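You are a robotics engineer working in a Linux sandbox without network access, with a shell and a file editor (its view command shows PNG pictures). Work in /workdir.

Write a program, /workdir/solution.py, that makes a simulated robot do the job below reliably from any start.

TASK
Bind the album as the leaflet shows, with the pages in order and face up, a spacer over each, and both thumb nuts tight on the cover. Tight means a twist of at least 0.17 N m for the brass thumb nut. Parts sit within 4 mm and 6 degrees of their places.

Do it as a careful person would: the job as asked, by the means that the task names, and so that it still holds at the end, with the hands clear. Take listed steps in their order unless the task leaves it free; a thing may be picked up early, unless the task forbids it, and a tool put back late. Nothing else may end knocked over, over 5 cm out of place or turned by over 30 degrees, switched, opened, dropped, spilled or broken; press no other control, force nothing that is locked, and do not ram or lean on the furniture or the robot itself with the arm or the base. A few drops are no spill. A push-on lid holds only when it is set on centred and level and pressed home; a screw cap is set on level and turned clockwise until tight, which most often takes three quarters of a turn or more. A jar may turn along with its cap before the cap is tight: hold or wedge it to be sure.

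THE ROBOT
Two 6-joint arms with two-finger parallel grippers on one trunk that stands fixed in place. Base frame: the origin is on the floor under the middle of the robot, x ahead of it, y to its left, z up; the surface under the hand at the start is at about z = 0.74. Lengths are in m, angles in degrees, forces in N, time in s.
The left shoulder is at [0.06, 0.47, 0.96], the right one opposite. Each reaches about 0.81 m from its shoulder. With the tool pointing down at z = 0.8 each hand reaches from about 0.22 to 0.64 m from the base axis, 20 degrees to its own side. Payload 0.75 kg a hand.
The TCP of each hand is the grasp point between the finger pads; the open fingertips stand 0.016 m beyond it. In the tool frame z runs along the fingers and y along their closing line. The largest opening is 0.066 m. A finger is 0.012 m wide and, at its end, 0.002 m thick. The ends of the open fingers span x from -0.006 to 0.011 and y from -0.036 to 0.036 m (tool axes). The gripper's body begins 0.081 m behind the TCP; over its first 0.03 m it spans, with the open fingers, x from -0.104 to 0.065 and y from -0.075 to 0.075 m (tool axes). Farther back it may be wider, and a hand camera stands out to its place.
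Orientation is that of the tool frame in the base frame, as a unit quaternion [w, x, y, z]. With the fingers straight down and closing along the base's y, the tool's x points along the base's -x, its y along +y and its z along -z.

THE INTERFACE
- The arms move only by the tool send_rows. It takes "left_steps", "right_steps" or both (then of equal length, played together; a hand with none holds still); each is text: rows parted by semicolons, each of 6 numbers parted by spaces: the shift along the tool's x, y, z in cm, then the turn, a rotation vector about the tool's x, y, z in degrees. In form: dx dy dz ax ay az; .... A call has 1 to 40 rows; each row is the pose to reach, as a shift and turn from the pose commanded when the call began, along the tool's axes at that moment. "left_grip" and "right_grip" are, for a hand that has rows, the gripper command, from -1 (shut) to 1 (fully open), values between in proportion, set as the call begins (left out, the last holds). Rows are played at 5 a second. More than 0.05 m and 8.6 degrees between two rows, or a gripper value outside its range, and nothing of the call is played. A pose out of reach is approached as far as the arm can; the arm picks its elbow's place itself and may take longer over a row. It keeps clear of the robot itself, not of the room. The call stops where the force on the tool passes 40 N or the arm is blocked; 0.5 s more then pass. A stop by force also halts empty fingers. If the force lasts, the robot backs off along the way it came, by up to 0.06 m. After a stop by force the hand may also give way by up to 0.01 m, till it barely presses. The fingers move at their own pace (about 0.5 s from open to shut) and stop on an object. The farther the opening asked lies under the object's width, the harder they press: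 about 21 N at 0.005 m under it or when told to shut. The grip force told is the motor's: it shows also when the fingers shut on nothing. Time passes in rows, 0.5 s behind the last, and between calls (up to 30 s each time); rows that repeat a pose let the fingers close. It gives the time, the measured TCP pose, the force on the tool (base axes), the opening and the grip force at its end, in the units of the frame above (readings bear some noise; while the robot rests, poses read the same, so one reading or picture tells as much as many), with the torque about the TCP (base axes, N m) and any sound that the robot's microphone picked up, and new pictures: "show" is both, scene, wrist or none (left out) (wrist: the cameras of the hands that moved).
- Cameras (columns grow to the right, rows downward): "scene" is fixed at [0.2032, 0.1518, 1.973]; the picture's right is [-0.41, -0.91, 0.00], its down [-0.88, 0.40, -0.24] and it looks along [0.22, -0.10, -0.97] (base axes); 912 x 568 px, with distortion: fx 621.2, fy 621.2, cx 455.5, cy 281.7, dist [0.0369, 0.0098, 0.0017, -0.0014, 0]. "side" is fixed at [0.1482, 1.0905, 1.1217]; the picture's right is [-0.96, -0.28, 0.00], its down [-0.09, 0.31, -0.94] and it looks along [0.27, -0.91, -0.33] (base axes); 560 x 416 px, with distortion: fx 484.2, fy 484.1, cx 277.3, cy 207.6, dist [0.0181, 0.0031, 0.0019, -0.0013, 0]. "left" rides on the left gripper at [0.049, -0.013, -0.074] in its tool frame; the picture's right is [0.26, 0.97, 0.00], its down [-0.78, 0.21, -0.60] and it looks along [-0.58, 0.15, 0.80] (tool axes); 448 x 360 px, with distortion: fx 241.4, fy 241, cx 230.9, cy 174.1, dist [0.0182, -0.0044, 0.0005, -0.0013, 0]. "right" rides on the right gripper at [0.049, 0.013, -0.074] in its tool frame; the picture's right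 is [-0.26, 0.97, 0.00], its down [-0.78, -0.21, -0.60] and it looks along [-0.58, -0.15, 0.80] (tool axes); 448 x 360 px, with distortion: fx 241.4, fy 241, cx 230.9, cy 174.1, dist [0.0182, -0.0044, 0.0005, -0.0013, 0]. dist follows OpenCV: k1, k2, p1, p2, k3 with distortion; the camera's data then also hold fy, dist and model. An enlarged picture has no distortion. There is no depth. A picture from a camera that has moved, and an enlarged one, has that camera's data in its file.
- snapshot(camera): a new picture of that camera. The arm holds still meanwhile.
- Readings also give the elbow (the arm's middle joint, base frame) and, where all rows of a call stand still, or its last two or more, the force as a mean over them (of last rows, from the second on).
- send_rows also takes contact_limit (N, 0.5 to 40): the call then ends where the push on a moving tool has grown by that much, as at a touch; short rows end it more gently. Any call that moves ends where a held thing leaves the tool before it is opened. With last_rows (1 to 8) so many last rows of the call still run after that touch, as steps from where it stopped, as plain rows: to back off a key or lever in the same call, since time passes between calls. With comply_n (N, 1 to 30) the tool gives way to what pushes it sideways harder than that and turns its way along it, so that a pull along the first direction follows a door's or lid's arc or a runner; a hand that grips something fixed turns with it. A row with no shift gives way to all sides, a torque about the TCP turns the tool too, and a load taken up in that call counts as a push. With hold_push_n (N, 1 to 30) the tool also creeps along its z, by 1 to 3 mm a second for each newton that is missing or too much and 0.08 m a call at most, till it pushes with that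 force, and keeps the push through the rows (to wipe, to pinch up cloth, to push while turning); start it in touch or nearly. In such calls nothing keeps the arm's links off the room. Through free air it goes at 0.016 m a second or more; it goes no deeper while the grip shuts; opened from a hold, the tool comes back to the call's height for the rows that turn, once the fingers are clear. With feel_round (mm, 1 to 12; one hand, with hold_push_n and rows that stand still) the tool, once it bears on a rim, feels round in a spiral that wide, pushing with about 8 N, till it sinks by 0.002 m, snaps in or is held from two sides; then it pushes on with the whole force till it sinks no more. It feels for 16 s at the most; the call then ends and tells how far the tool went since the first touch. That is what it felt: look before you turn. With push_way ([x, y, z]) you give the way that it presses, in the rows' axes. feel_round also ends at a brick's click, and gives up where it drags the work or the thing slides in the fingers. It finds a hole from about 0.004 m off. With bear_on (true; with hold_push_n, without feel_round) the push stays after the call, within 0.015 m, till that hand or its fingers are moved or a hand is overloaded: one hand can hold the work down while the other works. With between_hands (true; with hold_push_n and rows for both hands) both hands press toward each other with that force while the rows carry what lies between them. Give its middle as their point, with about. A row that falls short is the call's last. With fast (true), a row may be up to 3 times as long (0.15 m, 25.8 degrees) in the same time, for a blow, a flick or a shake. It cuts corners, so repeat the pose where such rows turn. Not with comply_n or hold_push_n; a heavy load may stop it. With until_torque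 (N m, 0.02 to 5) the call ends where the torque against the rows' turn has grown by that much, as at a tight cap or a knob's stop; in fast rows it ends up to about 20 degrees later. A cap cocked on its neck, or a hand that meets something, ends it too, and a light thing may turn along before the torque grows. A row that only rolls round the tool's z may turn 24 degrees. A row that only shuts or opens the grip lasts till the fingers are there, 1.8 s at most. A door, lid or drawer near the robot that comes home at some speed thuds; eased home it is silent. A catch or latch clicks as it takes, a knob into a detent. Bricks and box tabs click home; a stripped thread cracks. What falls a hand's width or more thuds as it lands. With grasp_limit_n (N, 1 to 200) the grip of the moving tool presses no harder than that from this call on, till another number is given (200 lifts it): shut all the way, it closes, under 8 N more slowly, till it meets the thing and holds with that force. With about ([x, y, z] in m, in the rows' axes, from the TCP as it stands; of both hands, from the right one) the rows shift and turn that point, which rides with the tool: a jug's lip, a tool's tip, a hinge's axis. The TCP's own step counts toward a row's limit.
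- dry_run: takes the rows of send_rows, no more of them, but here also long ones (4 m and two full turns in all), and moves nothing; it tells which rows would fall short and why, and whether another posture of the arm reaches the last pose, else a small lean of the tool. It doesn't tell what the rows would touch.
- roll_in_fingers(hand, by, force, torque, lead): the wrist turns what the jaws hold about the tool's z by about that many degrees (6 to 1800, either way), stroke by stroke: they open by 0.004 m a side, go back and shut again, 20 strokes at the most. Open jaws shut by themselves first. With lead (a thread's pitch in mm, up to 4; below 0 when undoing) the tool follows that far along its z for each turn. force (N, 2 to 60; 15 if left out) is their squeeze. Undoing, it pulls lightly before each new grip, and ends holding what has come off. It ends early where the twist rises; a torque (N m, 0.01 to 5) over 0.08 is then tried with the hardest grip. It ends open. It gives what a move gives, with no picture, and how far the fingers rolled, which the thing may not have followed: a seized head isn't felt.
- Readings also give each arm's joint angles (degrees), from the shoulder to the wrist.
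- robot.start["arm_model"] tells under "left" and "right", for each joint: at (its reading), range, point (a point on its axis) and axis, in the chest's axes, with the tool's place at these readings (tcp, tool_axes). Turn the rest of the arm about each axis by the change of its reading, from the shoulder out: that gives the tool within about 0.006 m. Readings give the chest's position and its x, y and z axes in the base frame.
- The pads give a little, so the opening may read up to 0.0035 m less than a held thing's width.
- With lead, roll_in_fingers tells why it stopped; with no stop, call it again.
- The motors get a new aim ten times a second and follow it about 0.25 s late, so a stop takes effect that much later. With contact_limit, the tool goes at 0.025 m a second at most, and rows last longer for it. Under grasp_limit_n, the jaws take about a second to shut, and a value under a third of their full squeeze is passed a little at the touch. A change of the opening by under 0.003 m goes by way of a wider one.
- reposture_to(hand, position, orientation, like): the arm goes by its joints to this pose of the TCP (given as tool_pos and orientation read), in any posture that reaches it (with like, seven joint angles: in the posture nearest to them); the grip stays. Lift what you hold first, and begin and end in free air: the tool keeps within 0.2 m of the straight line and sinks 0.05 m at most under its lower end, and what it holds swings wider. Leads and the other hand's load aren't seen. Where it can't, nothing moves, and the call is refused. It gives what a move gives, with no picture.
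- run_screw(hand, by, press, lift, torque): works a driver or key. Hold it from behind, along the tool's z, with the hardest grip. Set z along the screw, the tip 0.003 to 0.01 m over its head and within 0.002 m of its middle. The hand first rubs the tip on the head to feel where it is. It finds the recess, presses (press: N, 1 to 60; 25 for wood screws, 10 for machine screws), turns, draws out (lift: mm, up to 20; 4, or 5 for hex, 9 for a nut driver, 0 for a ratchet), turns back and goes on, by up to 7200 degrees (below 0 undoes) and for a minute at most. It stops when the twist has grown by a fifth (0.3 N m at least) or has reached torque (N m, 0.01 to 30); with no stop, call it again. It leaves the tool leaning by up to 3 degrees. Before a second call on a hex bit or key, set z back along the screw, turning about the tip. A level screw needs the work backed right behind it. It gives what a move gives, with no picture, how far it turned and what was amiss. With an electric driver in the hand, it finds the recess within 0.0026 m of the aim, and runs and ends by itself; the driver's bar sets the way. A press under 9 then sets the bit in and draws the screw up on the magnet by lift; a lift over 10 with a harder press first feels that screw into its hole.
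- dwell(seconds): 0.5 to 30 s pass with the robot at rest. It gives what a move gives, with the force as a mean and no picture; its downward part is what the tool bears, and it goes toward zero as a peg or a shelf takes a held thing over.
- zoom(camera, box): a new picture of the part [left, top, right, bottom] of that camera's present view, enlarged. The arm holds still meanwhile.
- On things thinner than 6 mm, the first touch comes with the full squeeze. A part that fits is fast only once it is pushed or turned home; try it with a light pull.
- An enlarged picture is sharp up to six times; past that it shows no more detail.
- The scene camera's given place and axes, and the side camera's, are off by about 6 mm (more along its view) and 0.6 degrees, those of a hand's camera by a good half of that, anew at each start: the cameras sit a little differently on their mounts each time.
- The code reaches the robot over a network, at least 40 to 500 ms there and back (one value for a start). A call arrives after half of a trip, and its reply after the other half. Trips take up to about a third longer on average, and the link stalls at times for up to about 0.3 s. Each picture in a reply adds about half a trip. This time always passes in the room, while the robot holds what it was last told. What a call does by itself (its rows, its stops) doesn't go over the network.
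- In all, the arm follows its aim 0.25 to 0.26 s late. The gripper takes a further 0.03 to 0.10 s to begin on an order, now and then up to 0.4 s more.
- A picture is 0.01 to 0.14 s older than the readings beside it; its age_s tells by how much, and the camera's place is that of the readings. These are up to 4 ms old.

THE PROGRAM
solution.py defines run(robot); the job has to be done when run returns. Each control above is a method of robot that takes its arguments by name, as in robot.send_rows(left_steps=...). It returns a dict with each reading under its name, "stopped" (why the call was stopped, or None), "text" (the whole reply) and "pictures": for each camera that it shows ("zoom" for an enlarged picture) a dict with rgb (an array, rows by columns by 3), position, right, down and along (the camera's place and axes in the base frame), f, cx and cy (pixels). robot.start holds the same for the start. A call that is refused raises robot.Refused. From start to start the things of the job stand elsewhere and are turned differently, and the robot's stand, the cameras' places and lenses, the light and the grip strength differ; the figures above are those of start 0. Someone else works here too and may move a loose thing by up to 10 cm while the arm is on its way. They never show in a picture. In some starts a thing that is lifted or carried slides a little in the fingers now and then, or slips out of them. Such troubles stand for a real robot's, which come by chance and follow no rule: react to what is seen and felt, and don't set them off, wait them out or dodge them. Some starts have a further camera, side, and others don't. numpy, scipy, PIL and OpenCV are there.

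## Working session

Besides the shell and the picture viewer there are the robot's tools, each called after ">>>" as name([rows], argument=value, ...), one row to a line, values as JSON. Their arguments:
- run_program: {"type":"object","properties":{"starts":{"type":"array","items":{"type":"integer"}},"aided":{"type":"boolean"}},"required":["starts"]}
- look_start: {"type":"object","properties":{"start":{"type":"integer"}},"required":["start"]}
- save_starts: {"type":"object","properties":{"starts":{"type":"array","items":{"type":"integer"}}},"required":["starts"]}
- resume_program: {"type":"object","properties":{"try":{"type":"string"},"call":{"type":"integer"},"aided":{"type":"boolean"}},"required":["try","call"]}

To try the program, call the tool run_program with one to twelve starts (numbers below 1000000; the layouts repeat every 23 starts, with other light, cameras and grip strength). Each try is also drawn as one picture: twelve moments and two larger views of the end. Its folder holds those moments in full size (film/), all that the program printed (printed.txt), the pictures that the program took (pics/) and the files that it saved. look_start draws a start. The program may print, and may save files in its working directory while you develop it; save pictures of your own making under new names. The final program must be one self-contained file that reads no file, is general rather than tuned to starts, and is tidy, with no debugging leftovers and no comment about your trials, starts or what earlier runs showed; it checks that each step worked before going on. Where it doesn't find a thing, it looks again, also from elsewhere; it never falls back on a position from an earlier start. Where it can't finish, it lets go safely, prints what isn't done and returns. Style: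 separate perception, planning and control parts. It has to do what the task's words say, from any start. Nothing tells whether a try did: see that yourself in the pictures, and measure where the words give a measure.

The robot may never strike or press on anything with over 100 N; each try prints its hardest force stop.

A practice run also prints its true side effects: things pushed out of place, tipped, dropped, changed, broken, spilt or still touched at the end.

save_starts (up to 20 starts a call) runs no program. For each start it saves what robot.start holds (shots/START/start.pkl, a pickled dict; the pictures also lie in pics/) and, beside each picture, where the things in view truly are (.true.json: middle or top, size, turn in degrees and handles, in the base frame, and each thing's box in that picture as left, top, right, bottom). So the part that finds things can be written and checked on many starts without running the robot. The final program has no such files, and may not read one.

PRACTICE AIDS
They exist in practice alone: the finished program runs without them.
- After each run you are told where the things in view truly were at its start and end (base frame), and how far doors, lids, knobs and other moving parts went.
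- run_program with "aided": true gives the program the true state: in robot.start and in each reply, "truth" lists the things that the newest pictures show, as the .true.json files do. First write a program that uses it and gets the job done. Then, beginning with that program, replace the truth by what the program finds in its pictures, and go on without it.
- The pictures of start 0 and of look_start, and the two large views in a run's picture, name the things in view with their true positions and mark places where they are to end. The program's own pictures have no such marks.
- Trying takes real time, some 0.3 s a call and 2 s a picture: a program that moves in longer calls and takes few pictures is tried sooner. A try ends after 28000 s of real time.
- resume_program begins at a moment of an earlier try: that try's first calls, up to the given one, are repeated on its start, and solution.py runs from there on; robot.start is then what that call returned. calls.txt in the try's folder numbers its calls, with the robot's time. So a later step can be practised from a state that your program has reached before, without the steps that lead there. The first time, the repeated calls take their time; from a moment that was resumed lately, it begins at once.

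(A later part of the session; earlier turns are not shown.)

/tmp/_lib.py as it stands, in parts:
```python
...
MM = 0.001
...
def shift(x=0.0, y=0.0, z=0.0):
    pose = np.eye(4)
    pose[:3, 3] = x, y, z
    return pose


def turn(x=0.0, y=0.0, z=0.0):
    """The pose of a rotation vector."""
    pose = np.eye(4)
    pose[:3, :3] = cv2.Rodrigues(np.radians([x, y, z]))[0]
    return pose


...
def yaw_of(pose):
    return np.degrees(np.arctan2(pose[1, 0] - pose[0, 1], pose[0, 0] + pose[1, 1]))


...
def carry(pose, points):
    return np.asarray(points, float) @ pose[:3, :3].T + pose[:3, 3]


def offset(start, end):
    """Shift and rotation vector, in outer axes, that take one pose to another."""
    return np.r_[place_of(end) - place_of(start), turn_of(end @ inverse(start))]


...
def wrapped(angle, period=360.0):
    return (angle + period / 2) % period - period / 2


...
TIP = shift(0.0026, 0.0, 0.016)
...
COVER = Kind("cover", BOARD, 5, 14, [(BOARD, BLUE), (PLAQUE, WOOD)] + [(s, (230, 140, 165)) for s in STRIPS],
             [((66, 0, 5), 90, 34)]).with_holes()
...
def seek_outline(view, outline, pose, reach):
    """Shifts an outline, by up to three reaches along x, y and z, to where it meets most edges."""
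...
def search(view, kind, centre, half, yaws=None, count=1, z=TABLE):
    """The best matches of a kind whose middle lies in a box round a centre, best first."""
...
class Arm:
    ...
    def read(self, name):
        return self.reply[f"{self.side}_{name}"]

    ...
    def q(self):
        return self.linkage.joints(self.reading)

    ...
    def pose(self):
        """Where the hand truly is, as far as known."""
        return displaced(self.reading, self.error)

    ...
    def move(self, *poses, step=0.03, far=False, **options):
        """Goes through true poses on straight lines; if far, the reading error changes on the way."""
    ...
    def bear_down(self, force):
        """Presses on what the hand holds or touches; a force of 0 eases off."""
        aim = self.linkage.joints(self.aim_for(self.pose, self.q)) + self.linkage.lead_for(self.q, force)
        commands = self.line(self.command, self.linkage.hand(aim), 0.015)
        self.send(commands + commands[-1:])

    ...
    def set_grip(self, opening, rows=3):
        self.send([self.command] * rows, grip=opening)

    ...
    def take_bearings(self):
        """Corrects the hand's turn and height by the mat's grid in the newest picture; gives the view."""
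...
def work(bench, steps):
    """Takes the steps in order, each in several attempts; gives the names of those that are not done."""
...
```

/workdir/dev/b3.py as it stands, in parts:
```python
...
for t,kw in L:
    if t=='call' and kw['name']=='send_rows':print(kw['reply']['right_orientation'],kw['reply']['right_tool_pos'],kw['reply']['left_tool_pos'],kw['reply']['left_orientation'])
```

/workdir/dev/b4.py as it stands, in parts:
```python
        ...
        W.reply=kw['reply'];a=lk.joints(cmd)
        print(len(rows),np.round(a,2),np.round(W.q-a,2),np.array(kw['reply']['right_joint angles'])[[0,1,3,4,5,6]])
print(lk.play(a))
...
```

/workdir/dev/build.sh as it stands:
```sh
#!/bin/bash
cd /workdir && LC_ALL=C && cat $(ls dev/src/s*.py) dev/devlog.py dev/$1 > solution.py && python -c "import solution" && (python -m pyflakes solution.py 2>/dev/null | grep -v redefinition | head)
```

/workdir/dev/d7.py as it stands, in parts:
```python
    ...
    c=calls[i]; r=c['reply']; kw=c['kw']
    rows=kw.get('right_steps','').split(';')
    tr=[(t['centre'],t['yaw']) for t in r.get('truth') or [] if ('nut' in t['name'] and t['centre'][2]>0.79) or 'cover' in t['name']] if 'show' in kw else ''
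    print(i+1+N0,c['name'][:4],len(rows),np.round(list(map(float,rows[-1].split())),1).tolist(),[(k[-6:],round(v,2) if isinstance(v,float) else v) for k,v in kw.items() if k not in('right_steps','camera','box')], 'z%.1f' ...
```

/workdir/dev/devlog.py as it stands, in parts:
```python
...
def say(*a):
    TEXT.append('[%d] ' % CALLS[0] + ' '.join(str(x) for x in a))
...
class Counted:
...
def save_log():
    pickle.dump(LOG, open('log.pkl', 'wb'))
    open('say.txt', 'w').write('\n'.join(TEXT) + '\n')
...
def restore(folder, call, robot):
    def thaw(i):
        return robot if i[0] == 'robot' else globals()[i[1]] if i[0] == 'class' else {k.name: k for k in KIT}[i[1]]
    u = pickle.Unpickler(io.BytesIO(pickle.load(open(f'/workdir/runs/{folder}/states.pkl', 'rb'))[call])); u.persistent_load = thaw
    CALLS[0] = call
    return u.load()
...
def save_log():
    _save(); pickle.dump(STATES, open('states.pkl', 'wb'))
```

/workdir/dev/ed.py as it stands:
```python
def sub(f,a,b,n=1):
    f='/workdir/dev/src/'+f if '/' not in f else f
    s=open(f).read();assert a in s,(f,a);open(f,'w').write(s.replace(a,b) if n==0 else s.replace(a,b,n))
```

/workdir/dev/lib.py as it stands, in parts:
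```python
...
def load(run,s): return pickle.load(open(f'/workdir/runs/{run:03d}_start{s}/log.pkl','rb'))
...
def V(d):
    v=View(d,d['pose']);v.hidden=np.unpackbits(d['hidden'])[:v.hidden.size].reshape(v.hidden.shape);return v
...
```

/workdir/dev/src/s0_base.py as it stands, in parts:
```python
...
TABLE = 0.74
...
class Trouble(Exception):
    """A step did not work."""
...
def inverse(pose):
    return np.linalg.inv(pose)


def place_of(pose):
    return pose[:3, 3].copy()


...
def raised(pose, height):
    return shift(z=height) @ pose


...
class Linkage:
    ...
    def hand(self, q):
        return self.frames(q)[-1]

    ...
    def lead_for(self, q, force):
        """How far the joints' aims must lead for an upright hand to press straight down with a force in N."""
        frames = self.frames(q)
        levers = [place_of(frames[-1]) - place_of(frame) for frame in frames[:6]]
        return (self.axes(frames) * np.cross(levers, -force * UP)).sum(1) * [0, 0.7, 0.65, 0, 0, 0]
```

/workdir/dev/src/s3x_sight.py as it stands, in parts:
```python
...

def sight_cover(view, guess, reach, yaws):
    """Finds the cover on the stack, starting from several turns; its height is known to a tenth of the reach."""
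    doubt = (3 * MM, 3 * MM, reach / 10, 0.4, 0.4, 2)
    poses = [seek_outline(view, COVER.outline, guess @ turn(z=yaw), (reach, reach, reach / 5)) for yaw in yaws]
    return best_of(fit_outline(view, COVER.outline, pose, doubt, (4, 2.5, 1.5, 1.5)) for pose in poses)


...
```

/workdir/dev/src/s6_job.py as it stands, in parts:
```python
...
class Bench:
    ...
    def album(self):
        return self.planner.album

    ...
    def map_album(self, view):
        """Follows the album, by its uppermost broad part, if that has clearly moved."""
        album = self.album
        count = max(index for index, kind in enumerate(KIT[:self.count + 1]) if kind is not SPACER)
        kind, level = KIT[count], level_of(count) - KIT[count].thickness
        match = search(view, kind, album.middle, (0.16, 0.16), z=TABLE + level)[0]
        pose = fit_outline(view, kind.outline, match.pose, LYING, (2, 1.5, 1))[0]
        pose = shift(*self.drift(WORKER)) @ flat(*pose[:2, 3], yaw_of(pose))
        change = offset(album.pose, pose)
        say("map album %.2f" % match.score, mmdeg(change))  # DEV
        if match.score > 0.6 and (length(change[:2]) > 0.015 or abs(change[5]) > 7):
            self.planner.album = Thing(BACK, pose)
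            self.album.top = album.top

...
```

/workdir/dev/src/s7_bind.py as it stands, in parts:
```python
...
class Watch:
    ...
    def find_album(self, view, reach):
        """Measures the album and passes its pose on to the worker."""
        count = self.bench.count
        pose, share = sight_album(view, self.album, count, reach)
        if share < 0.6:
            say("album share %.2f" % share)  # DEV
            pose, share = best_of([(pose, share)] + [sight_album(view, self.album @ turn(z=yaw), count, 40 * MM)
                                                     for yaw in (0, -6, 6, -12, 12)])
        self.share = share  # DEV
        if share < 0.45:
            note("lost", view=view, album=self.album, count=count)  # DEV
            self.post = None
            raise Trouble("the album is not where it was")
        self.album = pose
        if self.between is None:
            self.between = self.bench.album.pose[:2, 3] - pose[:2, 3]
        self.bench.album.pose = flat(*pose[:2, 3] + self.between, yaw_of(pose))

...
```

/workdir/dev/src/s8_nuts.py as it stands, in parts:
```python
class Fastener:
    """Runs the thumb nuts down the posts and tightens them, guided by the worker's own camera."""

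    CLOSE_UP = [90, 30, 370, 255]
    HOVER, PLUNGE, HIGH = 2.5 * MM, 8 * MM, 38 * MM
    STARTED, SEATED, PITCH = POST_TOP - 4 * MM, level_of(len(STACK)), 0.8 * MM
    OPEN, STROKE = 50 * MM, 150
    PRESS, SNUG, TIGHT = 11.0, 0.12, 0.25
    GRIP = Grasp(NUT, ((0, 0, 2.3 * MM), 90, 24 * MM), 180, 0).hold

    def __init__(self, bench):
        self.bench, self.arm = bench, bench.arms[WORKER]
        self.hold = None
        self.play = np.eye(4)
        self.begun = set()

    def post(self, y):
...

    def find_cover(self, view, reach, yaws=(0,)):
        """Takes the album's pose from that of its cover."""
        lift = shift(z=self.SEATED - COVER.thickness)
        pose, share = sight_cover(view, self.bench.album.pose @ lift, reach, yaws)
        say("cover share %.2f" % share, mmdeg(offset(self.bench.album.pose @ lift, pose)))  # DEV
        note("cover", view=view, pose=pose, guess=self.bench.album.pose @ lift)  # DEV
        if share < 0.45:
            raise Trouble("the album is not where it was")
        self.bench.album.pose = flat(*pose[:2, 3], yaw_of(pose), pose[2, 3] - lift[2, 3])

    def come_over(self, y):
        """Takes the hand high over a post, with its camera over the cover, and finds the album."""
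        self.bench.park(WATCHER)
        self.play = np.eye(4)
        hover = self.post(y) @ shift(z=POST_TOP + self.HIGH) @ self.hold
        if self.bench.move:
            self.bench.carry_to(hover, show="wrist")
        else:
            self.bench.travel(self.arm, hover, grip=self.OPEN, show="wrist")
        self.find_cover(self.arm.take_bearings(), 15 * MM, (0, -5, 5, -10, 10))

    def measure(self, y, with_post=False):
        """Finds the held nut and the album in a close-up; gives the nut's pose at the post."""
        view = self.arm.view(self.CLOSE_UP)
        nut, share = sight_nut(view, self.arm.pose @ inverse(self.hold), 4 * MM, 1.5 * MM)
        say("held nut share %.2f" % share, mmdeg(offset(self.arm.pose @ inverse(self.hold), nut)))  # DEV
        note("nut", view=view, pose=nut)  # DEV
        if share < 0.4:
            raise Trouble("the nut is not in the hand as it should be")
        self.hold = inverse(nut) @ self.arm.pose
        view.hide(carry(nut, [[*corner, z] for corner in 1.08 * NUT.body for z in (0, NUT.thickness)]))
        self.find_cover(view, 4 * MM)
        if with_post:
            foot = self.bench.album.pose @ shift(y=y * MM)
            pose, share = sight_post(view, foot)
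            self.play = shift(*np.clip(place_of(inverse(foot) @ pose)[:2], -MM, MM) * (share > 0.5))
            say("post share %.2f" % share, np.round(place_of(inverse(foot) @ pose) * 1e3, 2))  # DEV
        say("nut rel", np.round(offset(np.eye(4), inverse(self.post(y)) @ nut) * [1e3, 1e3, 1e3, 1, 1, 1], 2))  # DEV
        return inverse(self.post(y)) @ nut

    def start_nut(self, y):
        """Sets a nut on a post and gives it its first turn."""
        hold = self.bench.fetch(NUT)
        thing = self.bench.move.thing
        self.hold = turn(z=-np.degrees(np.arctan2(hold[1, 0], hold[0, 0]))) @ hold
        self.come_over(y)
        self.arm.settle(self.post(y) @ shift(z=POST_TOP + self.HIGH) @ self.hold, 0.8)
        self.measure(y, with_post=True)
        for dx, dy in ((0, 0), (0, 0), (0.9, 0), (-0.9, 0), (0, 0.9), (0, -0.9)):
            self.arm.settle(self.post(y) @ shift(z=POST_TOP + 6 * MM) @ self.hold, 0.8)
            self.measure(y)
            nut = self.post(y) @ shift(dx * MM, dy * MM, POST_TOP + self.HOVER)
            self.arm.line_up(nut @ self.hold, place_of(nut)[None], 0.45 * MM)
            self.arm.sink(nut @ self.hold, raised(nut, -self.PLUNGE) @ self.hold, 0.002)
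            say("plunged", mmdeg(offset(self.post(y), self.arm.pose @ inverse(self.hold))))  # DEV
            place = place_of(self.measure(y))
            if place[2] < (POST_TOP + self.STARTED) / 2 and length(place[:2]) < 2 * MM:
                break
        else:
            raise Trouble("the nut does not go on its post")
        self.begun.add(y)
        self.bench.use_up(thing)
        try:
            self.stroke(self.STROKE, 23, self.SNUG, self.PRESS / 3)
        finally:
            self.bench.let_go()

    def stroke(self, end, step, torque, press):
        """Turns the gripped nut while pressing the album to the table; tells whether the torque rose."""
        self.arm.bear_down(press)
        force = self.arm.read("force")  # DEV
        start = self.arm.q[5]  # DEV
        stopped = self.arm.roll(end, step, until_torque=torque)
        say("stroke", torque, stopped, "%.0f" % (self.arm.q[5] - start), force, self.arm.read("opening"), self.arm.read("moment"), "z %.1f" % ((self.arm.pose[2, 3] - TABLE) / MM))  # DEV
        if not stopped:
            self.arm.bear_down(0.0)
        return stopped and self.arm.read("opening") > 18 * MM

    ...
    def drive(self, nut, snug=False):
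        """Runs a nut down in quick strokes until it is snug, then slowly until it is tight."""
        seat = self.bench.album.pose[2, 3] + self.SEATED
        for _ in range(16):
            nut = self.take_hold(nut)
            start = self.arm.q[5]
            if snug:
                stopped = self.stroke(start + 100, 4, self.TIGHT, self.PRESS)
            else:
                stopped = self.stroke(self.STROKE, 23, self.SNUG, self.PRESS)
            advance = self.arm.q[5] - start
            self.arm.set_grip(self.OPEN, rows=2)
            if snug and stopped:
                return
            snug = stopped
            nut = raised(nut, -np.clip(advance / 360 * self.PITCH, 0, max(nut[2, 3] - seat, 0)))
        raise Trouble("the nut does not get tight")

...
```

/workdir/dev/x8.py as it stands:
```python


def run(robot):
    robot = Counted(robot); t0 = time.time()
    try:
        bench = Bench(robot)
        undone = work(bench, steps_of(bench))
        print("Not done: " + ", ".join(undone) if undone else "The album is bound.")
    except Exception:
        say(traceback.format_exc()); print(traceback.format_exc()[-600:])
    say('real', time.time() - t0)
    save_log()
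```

```bash
cd /workdir/dev; cat ed.py; cat lib.py | head -40; python - <<'E'
from ed import sub
sub('s3x_sight.py','''def sight_cover(view, guess, reach, yaws):
    """Finds the cover on the stack, starting from several turns; its height is known to a tenth of the reach."""
    doubt = (3 * MM, 3 * MM, reach / 10, 0.4, 0.4, 2)
    poses = [seek_outline(view, COVER.outline, guess @ turn(z=yaw), (reach, reach, reach / 5)) for yaw in yaws]
    return''','''def sight_cover(view, guess, anew):
    """Finds the cover on the stack; if anew, it may have shifted and turned far."""
    guesses, reach = [guess], 8 * MM if anew else 4 * MM
    if anew:
        yaws = yaw_of(guess) + np.arange(-60, 61, 3)
        guesses.append(search(view, COVER, carry(guess, COVER.middle), (0.08, 0.08), yaws, z=guess[2, 3])[0].pose)
    doubt = (3 * MM, 3 * MM, 1.5 * MM if anew else 0.4 * MM, 0.4, 0.4, 2)
    poses = [seek_outline(view, COVER.outline, pose, (reach, reach, reach / 4)) for pose in guesses]
    return''')
E
cat > d8.py <<'E'
from lib import *
import sys,time
rng=np.random.default_rng(0)
for run,s in [(37,4),(37,5),(37,6),(37,7),(35,0),(35,1),(35,2),(35,3)]:
    n=0;last=None
    for tag,d in load(run,s):
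        if tag=='call':
            n+=1
            for t in d['reply'].get('truth') or []:
                if 'cover' in t['name']: last=t
        if tag=='cover' and d['view']['f']<300:
            v=V(d['view']);g=d['guess'];t0=time.time()
            p,sh=sight_cover(v,g,True)
            g2=g@shift(*rng.uniform(-.02,.02,2))@turn(z=rng.uniform(-35,35))
            p2,sh2=sight_cover(v,g2,True)
            print(run,s,n,'%.2f %.2f'%(sh,sh2),np.round(offset(d['pose'],p)*[1e3,1e3,1e3,1,1,1],1)[[0,1,2,5]],np.round(offset(p,p2)*[1e3,1e3,1e3,1,1,1],1)[[0,1,2,5]],'yaw %.1f'%yaw_of(p),last and last['yaw'],'%.1fs'%((time.time()-t0)/2))
E
python d8.py
```

```text
def sub(f,a,b,n=1):
    f='/workdir/dev/src/'+f if '/' not in f else f
    s=open(f).read();assert a in s,(f,a);open(f,'w').write(s.replace(a,b) if n==0 else s.replace(a,b,n))
import glob,re,os
_src=''.join(open(f).read() for f in sorted(glob.glob('/workdir/dev/src/s*.py')))
open('/tmp/_lib.py','w').write(_src)
exec(compile(_src,'/tmp/_lib.py','exec'))
import pickle,time
from plot import grid,panel
def load(run,s): return pickle.load(open(f'/workdir/runs/{run:03d}_start{s}/log.pkl','rb'))
def bgr(a): return np.clip(a[...,::-1],0,255).astype(np.uint8).copy()
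def overlay(view,outline,pose,scale=2,im=None,col=(0,0,255)):
    if im is None: im=cv2.resize(bgr(view.rgb),None,fx=scale,fy=scale,interpolation=cv2.INTER_CUBIC)
    for u in trace(view,outline,pose)[1]:
        cv2.circle(im,tuple(int(round(((v+.5)*scale-.5)*16)) for v in u),14,col,-1,cv2.LINE_AA,4)
    return im
def V(d):
    v=View(d,d['pose']);v.hidden=np.unpackbits(d['hidden'])[:v.hidden.size].reshape(v.hidden.shape);return v
KIND={k.name:k for k in KIT}
def say(*a):pass
def note(*a,**k):pass
def mmdeg(o): return np.round(np.asarray(o) * [1e3, 1e3, 1e3, 1, 1, 1][:len(o)], 1)
np.set_printoptions(suppress=True, linewidth=200)
37 4 393 0.82 0.81 [0. 0. 0. 0.] [-0.2 -0.  -0.   0.3] yaw -69.7 -69.0 0.0s
37 4 489 0.68 0.24 [-0.  0. -0.  0.] [ 4.5 24.6 -3.3 30.4] yaw -69.2 -69.0 0.0s
37 4 536 0.56 0.63 [ 5.3 -9.9 -0.3 -0.7] [ 1.4 -1.5 -0.2  0.8] yaw 119.1 -60.0 0.0s
37 5 389 0.82 0.77 [0. 0. 0. 0.] [ 0.1 -0.1 -0.4  0.1] yaw -88.3 -88.0 0.0s
37 5 425 0.67 0.66 [ 0.  0.  0. -0.] [ 0. -0.  0. -0.] yaw -88.5 -89.0 0.0s
37 5 518 0.77 0.74 [ 0.  0.  0. -0.] [-0.   0.  -0.   0.1] yaw -85.1 -85.0 0.0s
37 5 525 0.60 0.58 [0.1 0.  0.2 0. ] [-0.3 -0.4  0.2 -0.6] yaw 94.8 -85.0 0.0s
37 5 532 0.57 0.25 [0. 0. 0. 0.] [ -3.9 -13.6  -2.    8.3] yaw 94.8 -85.0 0.0s
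37 5 539 0.60 0.22 [0. 0. 0. 0.] [  6.7 -10.    0.   77.3] yaw 94.8 -85.0 0.0s
37 5 546 0.59 0.25 [0. 0. 0. 0.] [-12.1  23.9  -2.9   8.5] yaw 94.8 -85.0 0.0s
37 5 553 0.61 0.51 [ 0.  0.  0. -0.] [-0.3  6.8  0.4  0.2] yaw 94.8 -85.0 0.0s
37 6 503 0.83 0.80 [-0.1  0.1 -0.3  0.3] [ 0.1 -0.1  0.1 -0.2] yaw -98.5 -98.0 0.0s
37 6 550 0.75 0.75 [0. 0. 0. 0.] [-0.1 -0.   0.3 -0.1] yaw -95.3 -95.0 0.0s
37 6 575 0.85 0.85 [ 0.  0. -0. -0.] [ 0.  0. -0. -0.] yaw -97.1 -97.0 0.0s
37 6 674 0.74 0.74 [ 3.9 11.6 -0.7 -0.1] [-0.1  0.   0.2  0.1] yaw -108.4 -108.0 0.0s
37 6 700 0.48 0.41 [ 1.3  0.5 -0.8  1.6] [ 2.1  1.2 -0.6  2.6] yaw 71.6 -108.0 0.0s
37 6 705 0.51 0.51 [ 2.3  6.6 -0.2  0.1] [-0.  0. -0. -0.] yaw 71.6 -108.0 0.0s
37 7 346 0.78 0.78 [ 0.  0.  0. -0.] [-0.1  0.   0.1  0. ] yaw -89.2 -88.0 0.0s
37 7 409 0.68 0.68 [0. 0. 0. 0.] [ 0.  -0.   0.1 -0. ] yaw -90.2 -90.0 0.0s
37 7 455 0.71 0.71 [-0.1  0.  -0.1  0.2] [-0.  0.  0.  0.] yaw -90.9 -91.0 0.0s
37 7 462 0.67 0.67 [ 0.  -0.   0.   0.1] [-0.   0.   0.  -0.1] yaw 89.9 -91.0 0.0s
37 7 469 0.74 0.74 [0. 0. 0. 0.] [-0.  -0.  -0.1  0. ] yaw 89.7 -91.0 0.0s
37 7 476 0.74 0.73 [-0.1  0.   0.  -0.2] [ 0.1 -0.   0.1  0. ] yaw 89.8 -91.0 0.0s
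37 7 483 0.70 0.69 [ 0.  0.  0. -0.] [-0. -0. -0.  0.] yaw 89.6 -91.0 0.0s
37 7 490 0.71 0.70 [-0.   0.   0.2 -0.2] [ 0.   0.  -0.3  0.3] yaw 89.7 -91.0 0.0s
35 0 349 0.75 0.76 [-0.1  0.  -0.4  0.3] [-0.  0.  0.  0.] yaw -93.0 None 0.0s
35 0 459 0.35 0.32 [-10.4  -0.3  -4.8  -4.4] [-35.6 -19.7  -0.5 -22.6] yaw -92.4 None 0.0s
35 0 463 0.33 0.25 [-11.9  -0.8  -3.8  -3.4] [-36.8 -19.9   1.3 -17.1] yaw -91.9 None 0.0s
35 0 467 0.35 0.26 [-11.    0.4  -5.5  -2. ] [21.6  1.2 -0.2 13.4] yaw -90.3 None 0.0s
35 0 471 0.32 0.26 [-36.4   0.1  -1.3 -62.2] [  9.9 -13.8  -1.7  75.4] yaw -150.4 None 0.0s
35 0 475 0.33 0.95 [-10.2   0.8  -6.4  -2.2] [-28.6 -32.2   1.9 -98.7] yaw -90.5 None 0.0s
35 1 547 0.83 0.83 [ 0.1  0.   0.  -0.1] [ 0.  0. -0. -0.] yaw -61.2 None 0.0s
35 1 652 0.43 0.43 [-75.2  14.2  -1.6  57.6] [ 64.1  -0.9   4.3 -33. ] yaw 2.0 None 0.0s
35 1 665 0.45 0.33 [-59.6  29.2  -2.5  67. ] [ 62.4 -35.    4.9 -80.6] yaw 1.8 None 0.0s
35 1 678 0.43 0.35 [-54.2  31.1  -2.4  61.1] [ 79.2 -24.3   1.3 -77.6] yaw 1.4 None 0.0s
35 2 358 0.75 0.74 [-0.  -0.  -0.7  0.5] [-0.1  0.1 -0.1  0.2] yaw -88.9 None 0.0s
35 2 421 0.75 0.73 [-0.1  0.  -0.1  0.2] [-0.1  0.  -0.1  0.2] yaw -85.4 None 0.0s
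35 2 529 0.84 0.84 [  1.8 -25.    2.  -43.8] [-0.  -0.   0.1 -0. ] yaw -134.1 None 0.0s
35 2 533 0.85 0.31 [ -2.8 -29.    4.7 -50.2] [ 6.6 14.8 -0.5 78.2] yaw -134.1 None 0.0s
35 2 537 0.85 0.84 [ -0.2 -25.5   4.4 -43.9] [ 0.  0. -0.  0.] yaw -134.0 None 0.0s
35 2 541 0.85 0.30 [  0.6 -26.2   4.4 -43.7] [ 5.7 31.6 -1.9 81.2] yaw -134.1 None 0.0s
35 3 432 0.88 0.87 [ 0.1 -0.   0.1 -0.1] [ 0. -0.  0. -0.] yaw -92.8 None 0.0s
35 3 505 0.41 0.33 [ 7.4  8.1  1.7 14. ] [  1.7 -24.3   3.6 -87.5] yaw -91.2 None 0.0s
35 3 528 0.33 0.34 [ 0.  -0.1 -0.  -0.1] [-1.8  2.9  0.6  3.7] yaw -106.1 None 0.0s
35 3 543 0.32 0.26 [-1.9  3.6  3.7  4.9] [  2.3 -14.8   0.1 -73.6] yaw -106.4 None 0.0s
35 3 558 0.32 0.27 [-0.9 -1.5  8.7 -0.4] [  1.5 -13.9   0.9 -50.8] yaw -106.0 None 0.0s
35 3 573 0.32 0.31 [-2.9 -0.3  5.2 -0.2] [ -8.9 -22.9   3.1   1.6] yaw -105.3 None 0.0s
```

```bash
cd /workdir; grep -h "post share" runs/03[0-7]_*/say.txt | cut -d' ' -f4- | tr '\n' ';'; echo; grep -h "regrip share" runs/03[57]_*/say.txt | cut -d' ' -f4 | sort | uniq -c | tr '\n' ';'; sed -n 1,80p dev/src/s4_plan.py
```

```text
0.97 [0.87 0.65 0.  ];0.96 [ 0.59 -0.15 -0.  ];0.96 [ 0.77 -0.19  0.  ];1.00 [0.64 0.58 0.  ];0.93 [0.27 0.82 0.  ];0.97 [0.17 0.5  0.  ];0.97 [-0.33  0.88  0.  ];1.00 [ 0.21 -0.32  0.  ];1.00 [ 1.12 -0.17 -0.  ];0.00 [0.02 0.1  0.  ];0.84 [-0.61  0.48  0.  ];1.00 [0.42 0.53 0.  ];
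      1 0.23;      1 0.30;      1 0.31;      1 0.38;      1 0.39;      1 0.41;      1 0.44;      1 0.47;      1 0.78;      1 0.79;      1 0.81;      2 0.86;      4 0.87;      4 0.88;      2 0.89;     12 0.90;     13 0.91;     25 0.92;     30 0.93;     43 0.94;     26 0.95;     24 0.96;     16 0.97;     20 0.98;     10 0.99;      3 1.00;

# =============================================================================
# Planning: grasps and reach
# =============================================================================

WORKER, WATCHER = "right", "left"
LINKAGES = {side: Linkage(side) for side in (WORKER, WATCHER)}
WIDEST = 66 * MM
OVER_TABLE, OVER_POSTS = 0.04, 0.098
GRIPPER = np.array([[x, y, z] for x in (-0.107, 0.065) for y in (-0.075, 0.075) for z in (-0.097, -0.14)]
                   + [[0, y, 0] for y in (-0.04, 0.04)])
WRIST = np.array([[x, y, -0.097] for x in (-0.045, 0.05) for y in (-0.03, 0.03)]
                 + [[0, -0.075, -0.097], [0, 0.075, -0.097], [-0.06, 0, -0.17]])
BODY_FRONT, BODY_TOP = 0.195, 0.935


class Grasp:
    """A way to hold a part: the hand's pose in the part's frame, before and after the fingers shut."""

    def __init__(self, kind, grip, flip, tilt):
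        point, way, self.width = grip
        self.tilt = tilt
        self.opening = min(WIDEST, self.width + (30 if kind is BACK else 18) * MM)
        lift = (0.7 + 5 * abs(np.sin(np.radians(tilt)))) * MM
        centring = shift(x=TIP[0, 3] if kind is NUT else 0)
        self.reach, self.hold = (shift(*point + lift * UP) @ turn(z=angle - 90 + flip) @ turn(y=tilt) @ DOWN @ centring
                                 for angle in (way, 0 if kind is SPACER else way))
        self.rough = kind is SPACER and (way != 0 or point.any())
        self.cost = (tilt / 20) ** 2 + abs(tilt) / 20
        if kind is SPACER:
            self.cost += abs(way) / 10 + (way / 25) ** 2 + 1.5 * point.any()
        elif kind is not NUT:
            self.cost += 0.5 * abs(np.sin(np.radians(way)))


@functools.cache
def grasps_of(kind):
    return [Grasp(kind, grip, flip, tilt) for grip in kind.grips for flip in (0, 180)
            for tilt in (0, -10, 10, -18, 18, -26, 26, -33, 33, -40)]


def strain(side, hands):
    """How awkward it is to work at hand poses; infinite where they are out of reach."""
    linkage = LINKAGES[side]
    q = linkage.joints(hands)
    slack = np.minimum(linkage.slack(q), linkage.slack(linkage.joints(raised(hands, OVER_POSTS))) + 4) - 6
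    cost = (2 / (1 + np.maximum(slack, 0) / 4) + (np.maximum(46 - q[..., 2], 0) / 6) ** 2
            + abs(q[..., 3]) / 60 + abs(q[..., 5]) / 200)
    return np.where(slack > 0, cost, np.inf)


def binding_grasps(kind, album):
    """The grasps with which the worker can bring a part to its place, and their costs, best first."""
    steepest = {BACK: 40, NUT: 0}.get(kind, 10)
    grasps = [grasp for grasp in grasps_of(kind) if abs(grasp.tilt) <= steepest and not grasp.rough]
    costs = strain(WORKER, raised(album, 0.01) @ np.array([grasp.hold for grasp in grasps]))
    ways = [(cost + 2 * grasp.cost, grasp) for cost, grasp in zip(costs, grasps) if cost < np.inf]
    return sorted(ways, key=lambda way: way[0])


def berth(side):
    """Where a hand waits, out of the scene camera's and the other arm's way."""
    outward = -LINKAGES[side].mirror
    return shift(0.12, 0.78 * outward, 0.97) @ turn(z=80 * outward) @ DOWN


def scan_poses():
    """Hands and their poses for looking over the whole table from above."""
    for (side, linkage), radius, bearing in itertools.product(LINKAGES.items(), (0.32, 0.52), (60, 25, -10)):
        yield side, flat(*linkage.shoulder[:2], bearing * linkage.mirror, TABLE + 0.17) @ shift(radius) @ turn(y=-8) @ DOWN


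def watch_pose(album):
    """Where the watching hand holds its camera to see the posts from the spine's side, and the cost."""
    linkage = LINKAGES[WATCHER]
    sight = shift(0, 0, POST_TOP - 0.012)
    camera = turn(y=90 + 35) @ shift(z=-0.28) @ turn(y=17) @ turn(z=14.85) @ shift(-0.0464, 0.013, 0.0896)
    offsets = np.array([0, -10, 10, -20, 20, -30, 30])
    hands = np.array([album @ sight @ turn(z=angle) @ camera for angle in offsets])
```

```bash
cd /workdir/dev; python - <<'E'
from ed import sub
sub('s0_base.py','[0, 0.7, 0.65, 0, 0, 0]','[0, 0.29, 0.27, 0, 0, 0]')
sub('s6_job.py','''        match = search(view, kind, album.middle, (0.16, 0.16), z=TABLE + level)[0]''','''        yaws = yaw_of(album.pose) + np.arange(-75, 76, 5)
        match = search(view, kind, album.middle, (0.16, 0.16), yaws, z=TABLE + level)[0]''')
f='s8_nuts.py'
sub(f,'''    def find_cover(self, view, reach, yaws=(0,)):''','''    def find_cover(self, view, anew=False):''')
sub(f,'sight_cover(view, self.bench.album.pose @ lift, reach, yaws)','sight_cover(view, self.bench.album.pose @ lift, anew)')
sub(f,'self.find_cover(self.arm.take_bearings(), 15 * MM, (0, -5, 5, -10, 10))','self.find_cover(self.arm.take_bearings(), anew=True)')
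sub(f,'self.find_cover(view, 4 * MM)','self.find_cover(view)')
sub(f,'''            self.play = shift(*np.clip(place_of(inverse(foot) @ pose)[:2], -MM, MM) * (share > 0.5))
            say("post share %.2f" % share, np.round(place_of(inverse(foot) @ pose) * 1e3, 2))  # DEV
''','''            say("post share %.2f" % share, np.round(place_of(inverse(foot) @ pose) * 1e3, 2))  # DEV
            if share < 0.5:
                raise Trouble("the post is not where it should be")
            self.play = shift(*place_of(inverse(foot) @ pose)[:2])
''')
sub(f,'PRESS, SNUG, TIGHT = 11.0, 0.12, 0.25','PRESS, SNUG, TIGHT = 12.0, 0.12, 0.24')
sub(f,'((0, 0, 2.3 * MM), 90','((0, 0, 4.5 * MM), 90')
sub(f,'self.stroke(self.STROKE, 23, self.SNUG, self.PRESS / 3)','self.stroke(self.STROKE, 23, self.SNUG, 0.7 * self.PRESS)')
sub(f,'''        self.arm.bear_down(press)
        force = self.arm.read("force")  # DEV
        start = self.arm.q[5]  # DEV
''','''        z0 = self.arm.pose[2, 3]  # DEV
        self.arm.bear_down(press)
        force = self.arm.read("force")  # DEV
        start = self.arm.q[5]  # DEV
        z1 = self.arm.pose[2, 3]  # DEV
''')
sub(f,'''"z %.1f" % ((self.arm.pose[2, 3] - TABLE) / MM))''','''"z %.1f %.1f %.1f" % ((z0 - TABLE) / MM, (z1 - z0) / MM, (self.arm.pose[2, 3] - z0) / MM), self.arm.read("force")[2])''')
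sub(f,'''            if share < 0.4:
                raise Trouble("the nut is not on its post")''','''            if share < 0.6:
                raise Trouble("the nut is not on its post")''')
sub(f,'''            start = self.arm.q[5]
            if snug:
                stopped = self.stroke(start + 100, 4, self.TIGHT, self.PRESS)''','''            start, height = self.arm.q[5], self.arm.pose[2, 3]
            if snug:
                stopped = self.stroke(start + 70, 4, self.TIGHT, self.PRESS)''')
sub(f,'''            self.arm.set_grip(self.OPEN, rows=2)
''','''            hand = self.arm.pose
            self.arm.move(hand, hand, raised(hand, height - hand[2, 3]), grip=self.OPEN)
''')
E
cat > x10.py <<'E'


def run(robot):
    robot = Counted(robot); t0 = time.time()
    try:
        bench, steps = restore('035_start0', 341, robot)
        bench.count = 11
        undone = work(bench, steps)
        print("Not done: " + ", ".join(undone) if undone else "The album is bound.")
    except Exception:
        say(traceback.format_exc()); print(traceback.format_exc()[-600:])
    say('real', time.time() - t0)
    save_log()
E
./build.sh x10.py
```

```text
(no output)
```

>>> resume_program(try="035_start0", call=341, aided=true)

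```text
start 0: the program ran to its end; ended at 1312 s after 210 calls; force stops 0; side effects: none; picture: runs/038_start0/film.png
truly, at the start (base frame, m): album back middle [0.606, 0.064, 0.777], turned -14.0 degrees; orange album page middle [0.383, 0.334, 0.745], turned -85.0 degrees; album spacer middle [0.483, -0.057, 0.744], turned -172.0 degrees; green album page middle [0.362, -0.054, 0.745], turned 100.0 degrees; album spacer middle [0.647, -0.265, 0.744], turned 130.0 degrees; purple album page middle [0.585, 0.5, 0.745], turned 74.0 degrees; album spacer middle [0.614, -0.433, 0.744], turned 30.0 degrees; yellow album page middle [0.368, 0.534, 0.745], turned -68.0 degrees; album spacer middle [0.512, -0.235, 0.744], turned 72.0 degrees; pink album page middle [0.609, 0.259, 0.745], turned -48.0 degrees; album spacer middle [0.475, -0.414, 0.744], turned -43.0 degrees; album cover middle [0.35, -0.297, 0.747], turned -90.0 degrees; brass thumb nut middle [0.446, 0.068, 0.746], turned -165.0 degrees; brass thumb nut middle [0.535, -0.153, 0.746], turned -19.0 degrees
truly, at the end (base frame, m): album back middle [0.35, -0.287, 0.777], turned -89.0 degrees; orange album page middle [0.35, -0.294, 0.75], turned -89.0 degrees; album spacer middle [0.349, -0.225, 0.784], turned 90.0 degrees; green album page middle [0.349, -0.294, 0.761], turned -89.0 degrees; album spacer middle [0.349, -0.225, 0.795], turned -89.0 degrees; purple album page middle [0.35, -0.293, 0.772], turned -89.0 degrees; album spacer middle [0.349, -0.225, 0.773], turned -89.0 degrees; yellow album page middle [0.35, -0.293, 0.783], turned -89.0 degrees; album spacer middle [0.349, -0.225, 0.762], turned -89.0 degrees; pink album page middle [0.349, -0.294,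 0.794], turned -90.0 degrees; album spacer middle [0.349, -0.225, 0.751], turned 92.0 degrees; album cover middle [0.349, -0.287, 0.807], turned -90.0 degrees; brass thumb nut middle [0.381, -0.225, 0.811], turned 122.0 degrees; brass thumb nut middle [0.317, -0.225, 0.811], turned -66.0 degrees
The album is bound.
```

```bash
cd /workdir; grep -E "stroke|TROUBLE|CHECK|find nut|real" runs/038_start0/say.txt | cut -c1-150
```

```text
[341] CHECKPOINT fastening a nut
[361] stroke 0.12 False 190 [0.9, 2.4, 8.1] 0.0214 [0.04, -0.16, 0.15] z 71.9 -0.1 -0.7 2.5
[369] stroke 0.12 False 299 [0.7, 1.0, 12.8] 0.0228 [0.1, -0.06, 0.09] z 74.2 -0.3 -1.9 10.6
[377] stroke 0.12 False 299 [0.6, 0.6, 10.4] 0.0214 [0.04, 0.07, 0.04] z 71.6 -0.2 -2.0 8.0
[386] stroke 0.12 False 299 [0.8, 1.0, 8.8] 0.0228 [0.03, -0.09, 0.09] z 71.9 -0.4 -1.6 11.2
[395] stroke 0.12 False 299 [1.7, 2.0, 12.8] 0.0214 [0.19, 0.06, 0.08] z 71.8 -0.5 -3.3 12.5
[403] stroke 0.12 False 299 [2.4, 2.7, 11.7] 0.023 [0.11, -0.13, 0.08] z 71.1 -0.4 -1.4 8.4
[411] stroke 0.12 False 298 [2.3, 3.1, 10.2] 0.0214 [0.07, 0.14, 0.02] z 68.9 -0.5 -2.7 13.7
[419] stroke 0.12 True 275 [2.1, 1.5, 12.4] 0.0214 [-0.07, 0.03, -0.22] z 69.7 -0.7 -3.2 -0.6
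[425] stroke 0.24 True 13 [-0.8, -0.8, 12.5] 0.0214 [-0.04, 0.03, -0.19] z 69.9 -0.3 -1.8 0.6
[426] CHECKPOINT fastening a nut
[464] stroke 0.12 False 199 [0.6, 0.0, 6.4] 0.0228 [0.01, 0.06, 0.07] z 72.9 -0.7 -1.5 9.4
[472] stroke 0.12 False 300 [-1.7, -0.5, 11.1] 0.0214 [0.0, 0.07, 0.07] z 75.8 -1.9 -4.7 12.7
[480] stroke 0.12 False 299 [0.6, -0.9, 10.8] 0.0228 [0.07, 0.0, 0.01] z 74.6 -0.3 -2.0 10.3
[488] stroke 0.12 False 300 [-0.3, 0.5, 11.7] 0.0214 [0.12, 0.08, 0.05] z 74.6 -1.0 -4.3 10.2
[495] stroke 0.12 False 300 [-0.4, 0.2, 11.3] 0.0214 [-0.05, 0.04, 0.1] z 74.9 -0.9 -3.6 7.1
[503] stroke 0.12 False 300 [-1.6, -1.9, 11.7] 0.023 [0.03, -0.13, 0.07] z 73.0 -0.1 -1.9 11.6
[510] stroke 0.12 False 300 [-0.4, -1.2, 9.0] 0.0214 [0.1, -0.05, 0.1] z 73.0 -1.5 -3.0 11.3
[518] stroke 0.12 True 255 [-1.1, -1.3, 11.5] 0.0214 [0.03, -0.11, -0.16] z 71.7 -1.1 -4.2 -0.8
[526] stroke 0.24 True 42 [0.0, 1.5, 13.2] 0.0216 [0.06, -0.12, -0.14] z 70.9 -0.3 -4.2 1.2
[527] CHECKPOINT checking a nut
[530] find nut share 0.99 [-0.2 -0.5 65.1  0.   0.  -0. ]
[537] stroke 0.24 True 16 [-0.6, -0.5, 12.0] 0.0214 [0.06, 0.07, -0.25] z 68.6 -1.0 -2.7 0.9
[538] CHECKPOINT checking a nut
[541] find nut share 0.99 [ 0.5  0.7 63.7 -0.   0.  -0. ]
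[547] stroke 0.24 True 49 [-0.6, -1.2, 12.9] 0.0204 [-0.05, -0.02, -0.32] z 70.5 -1.3 -3.2 2.0
[551] real 780.3746771812439
```

```bash
cd /workdir/dev; cat > d9.py <<'E'
"""d9.py run start : true nut turn against the cover at each picture between strokes (aided runs)"""
from lib import *
import sys
run,s=map(int,sys.argv[1:3]); n=int(os.environ.get('N0',0)); last=None
for tag,d in load(run,s):
    if tag!='call': continue
    n+=1; kw=d['kw']; r=d['reply']
    if 'until_torque' in kw: print(n,'   stroke',kw['until_torque'],'stop' if r['stopped'] else '-', r['right_moment'][2])
    if 'show' in kw and r.get('truth'):
        c=[t for t in r['truth'] if 'cover' in t['name']]; nuts=sorted([t for t in r['truth'] if 'nut' in t['name'] and t['centre'][2]>0.8 and t['centre'][2]<0.82],key=lambda t:t['centre'][0])
        if c and nuts:
            row=(c[0]['yaw'],[(t['centre'][0],t['centre'][2],round(wrapped(t['yaw']-c[0]['yaw']))) for t in nuts])
            if row!=last: print(n,row)
            last=row
E
N0=341 python d9.py 38 0
```

```text
361    stroke 0.12 - 0.15
364 (-91.0, [(0.333, 0.815, -124)])
369    stroke 0.12 - 0.09
372 (-91.0, [(0.333, 0.814, -65)])
377    stroke 0.12 - 0.04
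380 (-91.0, [(0.331, 0.814, 10)])
386    stroke 0.12 - 0.09
389 (-91.0, [(0.331, 0.813, 69)])
395    stroke 0.12 - 0.08
398 (-90.0, [(0.328, 0.812, 146)])
403    stroke 0.12 - 0.08
406 (-90.0, [(0.327, 0.812, -154)])
411    stroke 0.12 - 0.02
414 (-89.0, [(0.325, 0.811, -80)])
419    stroke 0.12 stop -0.22
421 (-89.0, [(0.324, 0.811, 33)])
425    stroke 0.24 stop -0.19
430 (-89.0, [(0.324, 0.811, 29)])
464    stroke 0.12 - 0.07
467 (-89.0, [(0.324, 0.811, 29), (0.388, 0.815, 62)])
472    stroke 0.12 - 0.07
475 (-89.0, [(0.322, 0.811, 29), (0.386, 0.814, 139)])
480    stroke 0.12 - 0.01
483 (-89.0, [(0.322, 0.811, 29), (0.386, 0.814, -161)])
488    stroke 0.12 - 0.05
491 (-89.0, [(0.32, 0.811, 29), (0.384, 0.813, -86)])
495    stroke 0.12 - 0.1
498 (-89.0, [(0.32, 0.811, 29), (0.384, 0.812, -38)])
503    stroke 0.12 - 0.07
506 (-89.0, [(0.319, 0.811, 29), (0.383, 0.812, 22)])
510    stroke 0.12 - 0.1
513 (-89.0, [(0.319, 0.811, 29), (0.383, 0.811, 94)])
518    stroke 0.12 stop -0.16
520 (-89.0, [(0.318, 0.811, 29), (0.382, 0.811, -125)])
526    stroke 0.24 stop -0.14
528 (-89.0, [(0.319, 0.811, 28), (0.383, 0.811, -140)])
537    stroke 0.24 stop -0.25
539 (-89.0, [(0.319, 0.811, 24), (0.383, 0.811, -140)])
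547    stroke 0.24 stop -0.32
```

```bash
cd /workdir/dev; python - <<'E'
from lib import *
np.set_printoptions(suppress=True,linewidth=200,precision=1)
calls=[k for t,k in load(38,0) if t=='call']
for i in list(range(386,404)):
    c=calls[i-342];r=c['reply']
    if 'right_tool_pos' not in r: continue
    w,x,y,z=r['right_orientation'];P=shift(*r['right_tool_pos']);P[:3,:3]=Rotation.from_quat([x,y,z,w]).as_matrix();P=P@TIP
    print(i,place_of(P)*1e3,'lean',P[:2,2]*57.3,r['right_joint angles'][-1],r['right_force'],r['right_opening'],[k for k in c['kw'] if k!='right_steps'])
# cover contact heights in run 37
for s in (4,5,6,7):
    L=load(37,s);z=None;out=[]
    txt=[l for l in open(f'../runs/037_start{s}/say.txt') if 'stroke' in l and ' z ' in l]
    zs={int(l[1:l.index(']')]):float(l.split()[-1]) for l in txt}
    n=0
    for tag,d in L:
        if tag=='call':
            n+=1
            if n in zs and z is not None: out.append(round(zs[n]-z,1))
        if tag=='cover': z=(d['pose'][2,3]-TABLE)*1e3+5
    print(s,out)
E
```

```text
386 [ 331.9 -210.3  809.8] lean [ 1.2 -1.7] 148.8 [1.4, -0.4, 11.2] 0.0228 ['until_torque']
387 [ 331.8 -210.4  809.9] lean [ 1.2 -1.8] 149.0 [1.1, 2.0, -0.2] 0.0228 []
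388 [ 330.5 -212.2  810.1] lean [ 0.7 -2.2] 149.0 [0.0, 0.4, -3.8] 0.0496 ['right_grip']
389 [ 334.  -213.1  811.5] lean [ 1.1 -1.9] -149.9 [1.6, 1.2, -2.8] 0.0496 ['show', 'right_grip']
390 [ 331.9 -211.1  809.5] lean [ 1.  -1.6] -149.9 [-0.4, -1.6, 2.2] 0.0496 ['show']
391 [ 333.3 -210.5  811.6] lean [ 1.6 -1.4] -149.5 [-0.5, -0.4, 1.9] 0.0496 ['show']
392 [ 333.  -210.9  811.5] lean [ 1.6 -1.5] -149.5 [-0.3, 0.6, -1.2] 0.0316 ['right_grip']
393 [ 333.3 -211.2  811.4] lean [ 1.6 -1.5] -149.5 [3.0, 3.7, 0.7] 0.023 ['right_grip']
394 [ 333.3 -211.2  810.9] lean [ 1.6 -1.4] -149.5 [1.7, 2.0, 12.8] 0.023 []
395 [ 330. -213.  808.] lean [ 1. -2.] 149.3 [0.0, -0.5, 12.5] 0.0214 ['until_torque']
396 [ 329.9 -213.   808.1] lean [ 1. -2.] 149.7 [0.5, 0.4, -0.4] 0.0214 []
397 [ 329.4 -212.7  811.3] lean [ 0.9 -1.9] 149.3 [0.7, 1.7, -3.6] 0.0505 ['right_grip']
398 [ 331.9 -214.6  812.8] lean [ 1.1 -1.9] -149.7 [0.8, 1.1, -4.3] 0.0505 ['show', 'right_grip']
399 [ 330.6 -212.3  810.7] lean [ 1.3 -1.2] -149.5 [0.9, -0.1, 1.9] 0.0505 ['show']
400 [ 330.5 -213.3  810.5] lean [ 1.3 -1.6] -149.2 [0.5, 0.3, -0.7] 0.0315 ['right_grip']
401 [ 330.6 -213.1  810.7] lean [ 1.3 -1.3] -149.3 [2.5, 2.4, 0.3] 0.023 ['right_grip']
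402 [ 330.6 -213.   810.3] lean [ 1.3 -1.3] -149.3 [2.4, 2.7, 11.7] 0.023 []
403 [ 328.8 -213.2  809.3] lean [ 1.1 -1.6] 149.2 [0.3, 0.2, 8.4] 0.023 ['until_torque']
4 [np.float64(8.0), np.float64(0.5), np.float64(0.3), np.float64(0.1), np.float64(-0.1), np.float64(0.4), np.float64(0.4), np.float64(0.8), np.float64(0.9), np.float64(3.0), np.float64(-1.6), np.float64(-0.8), np.float64(-1.6)]
5 [np.float64(5.4), np.float64(-0.2), np.float64(-0.4), np.float64(4.0), np.float64(-1.6), np.float64(-2.2), np.float64(-1.5), np.float64(-2.3), np.float64(-1.8), np.float64(-2.2), np.float64(-1.6), np.float64(-2.5), np.float64(-1.4), np.float64(-1.7)]
6 [np.float64(5.6), np.float64(-0.1), np.float64(-0.6), np.float64(1.1), np.float64(1.8), np.float64(-0.5), np.float64(-1.0), np.float64(-0.3), np.float64(-1.0), np.float64(-0.4), np.float64(-0.9), np.float64(-0.8), np.float64(-1.1), np.float64(-1.0), np.float64(-1.0), np.float64(7.3)]
7 [np.float64(8.1), np.float64(-0.6), np.float64(-0.7), np.float64(-0.5), np.float64(-1.0), np.float64(-0.6), np.float64(-0.8), np.float64(2.3), np.float64(-1.9), np.float64(-2.2), np.float64(-2.1), np.float64(-2.0)]
```

```bash
cd /workdir/dev; python - <<'E'
from ed import sub
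f='s8_nuts.py'
sub(f,'((0, 0, 4.5 * MM), 90','((0, 0, 5.3 * MM), 90')
sub(f,'start + 70','start + 64')
E
./build.sh x8.py
```

```text
(no output)
```

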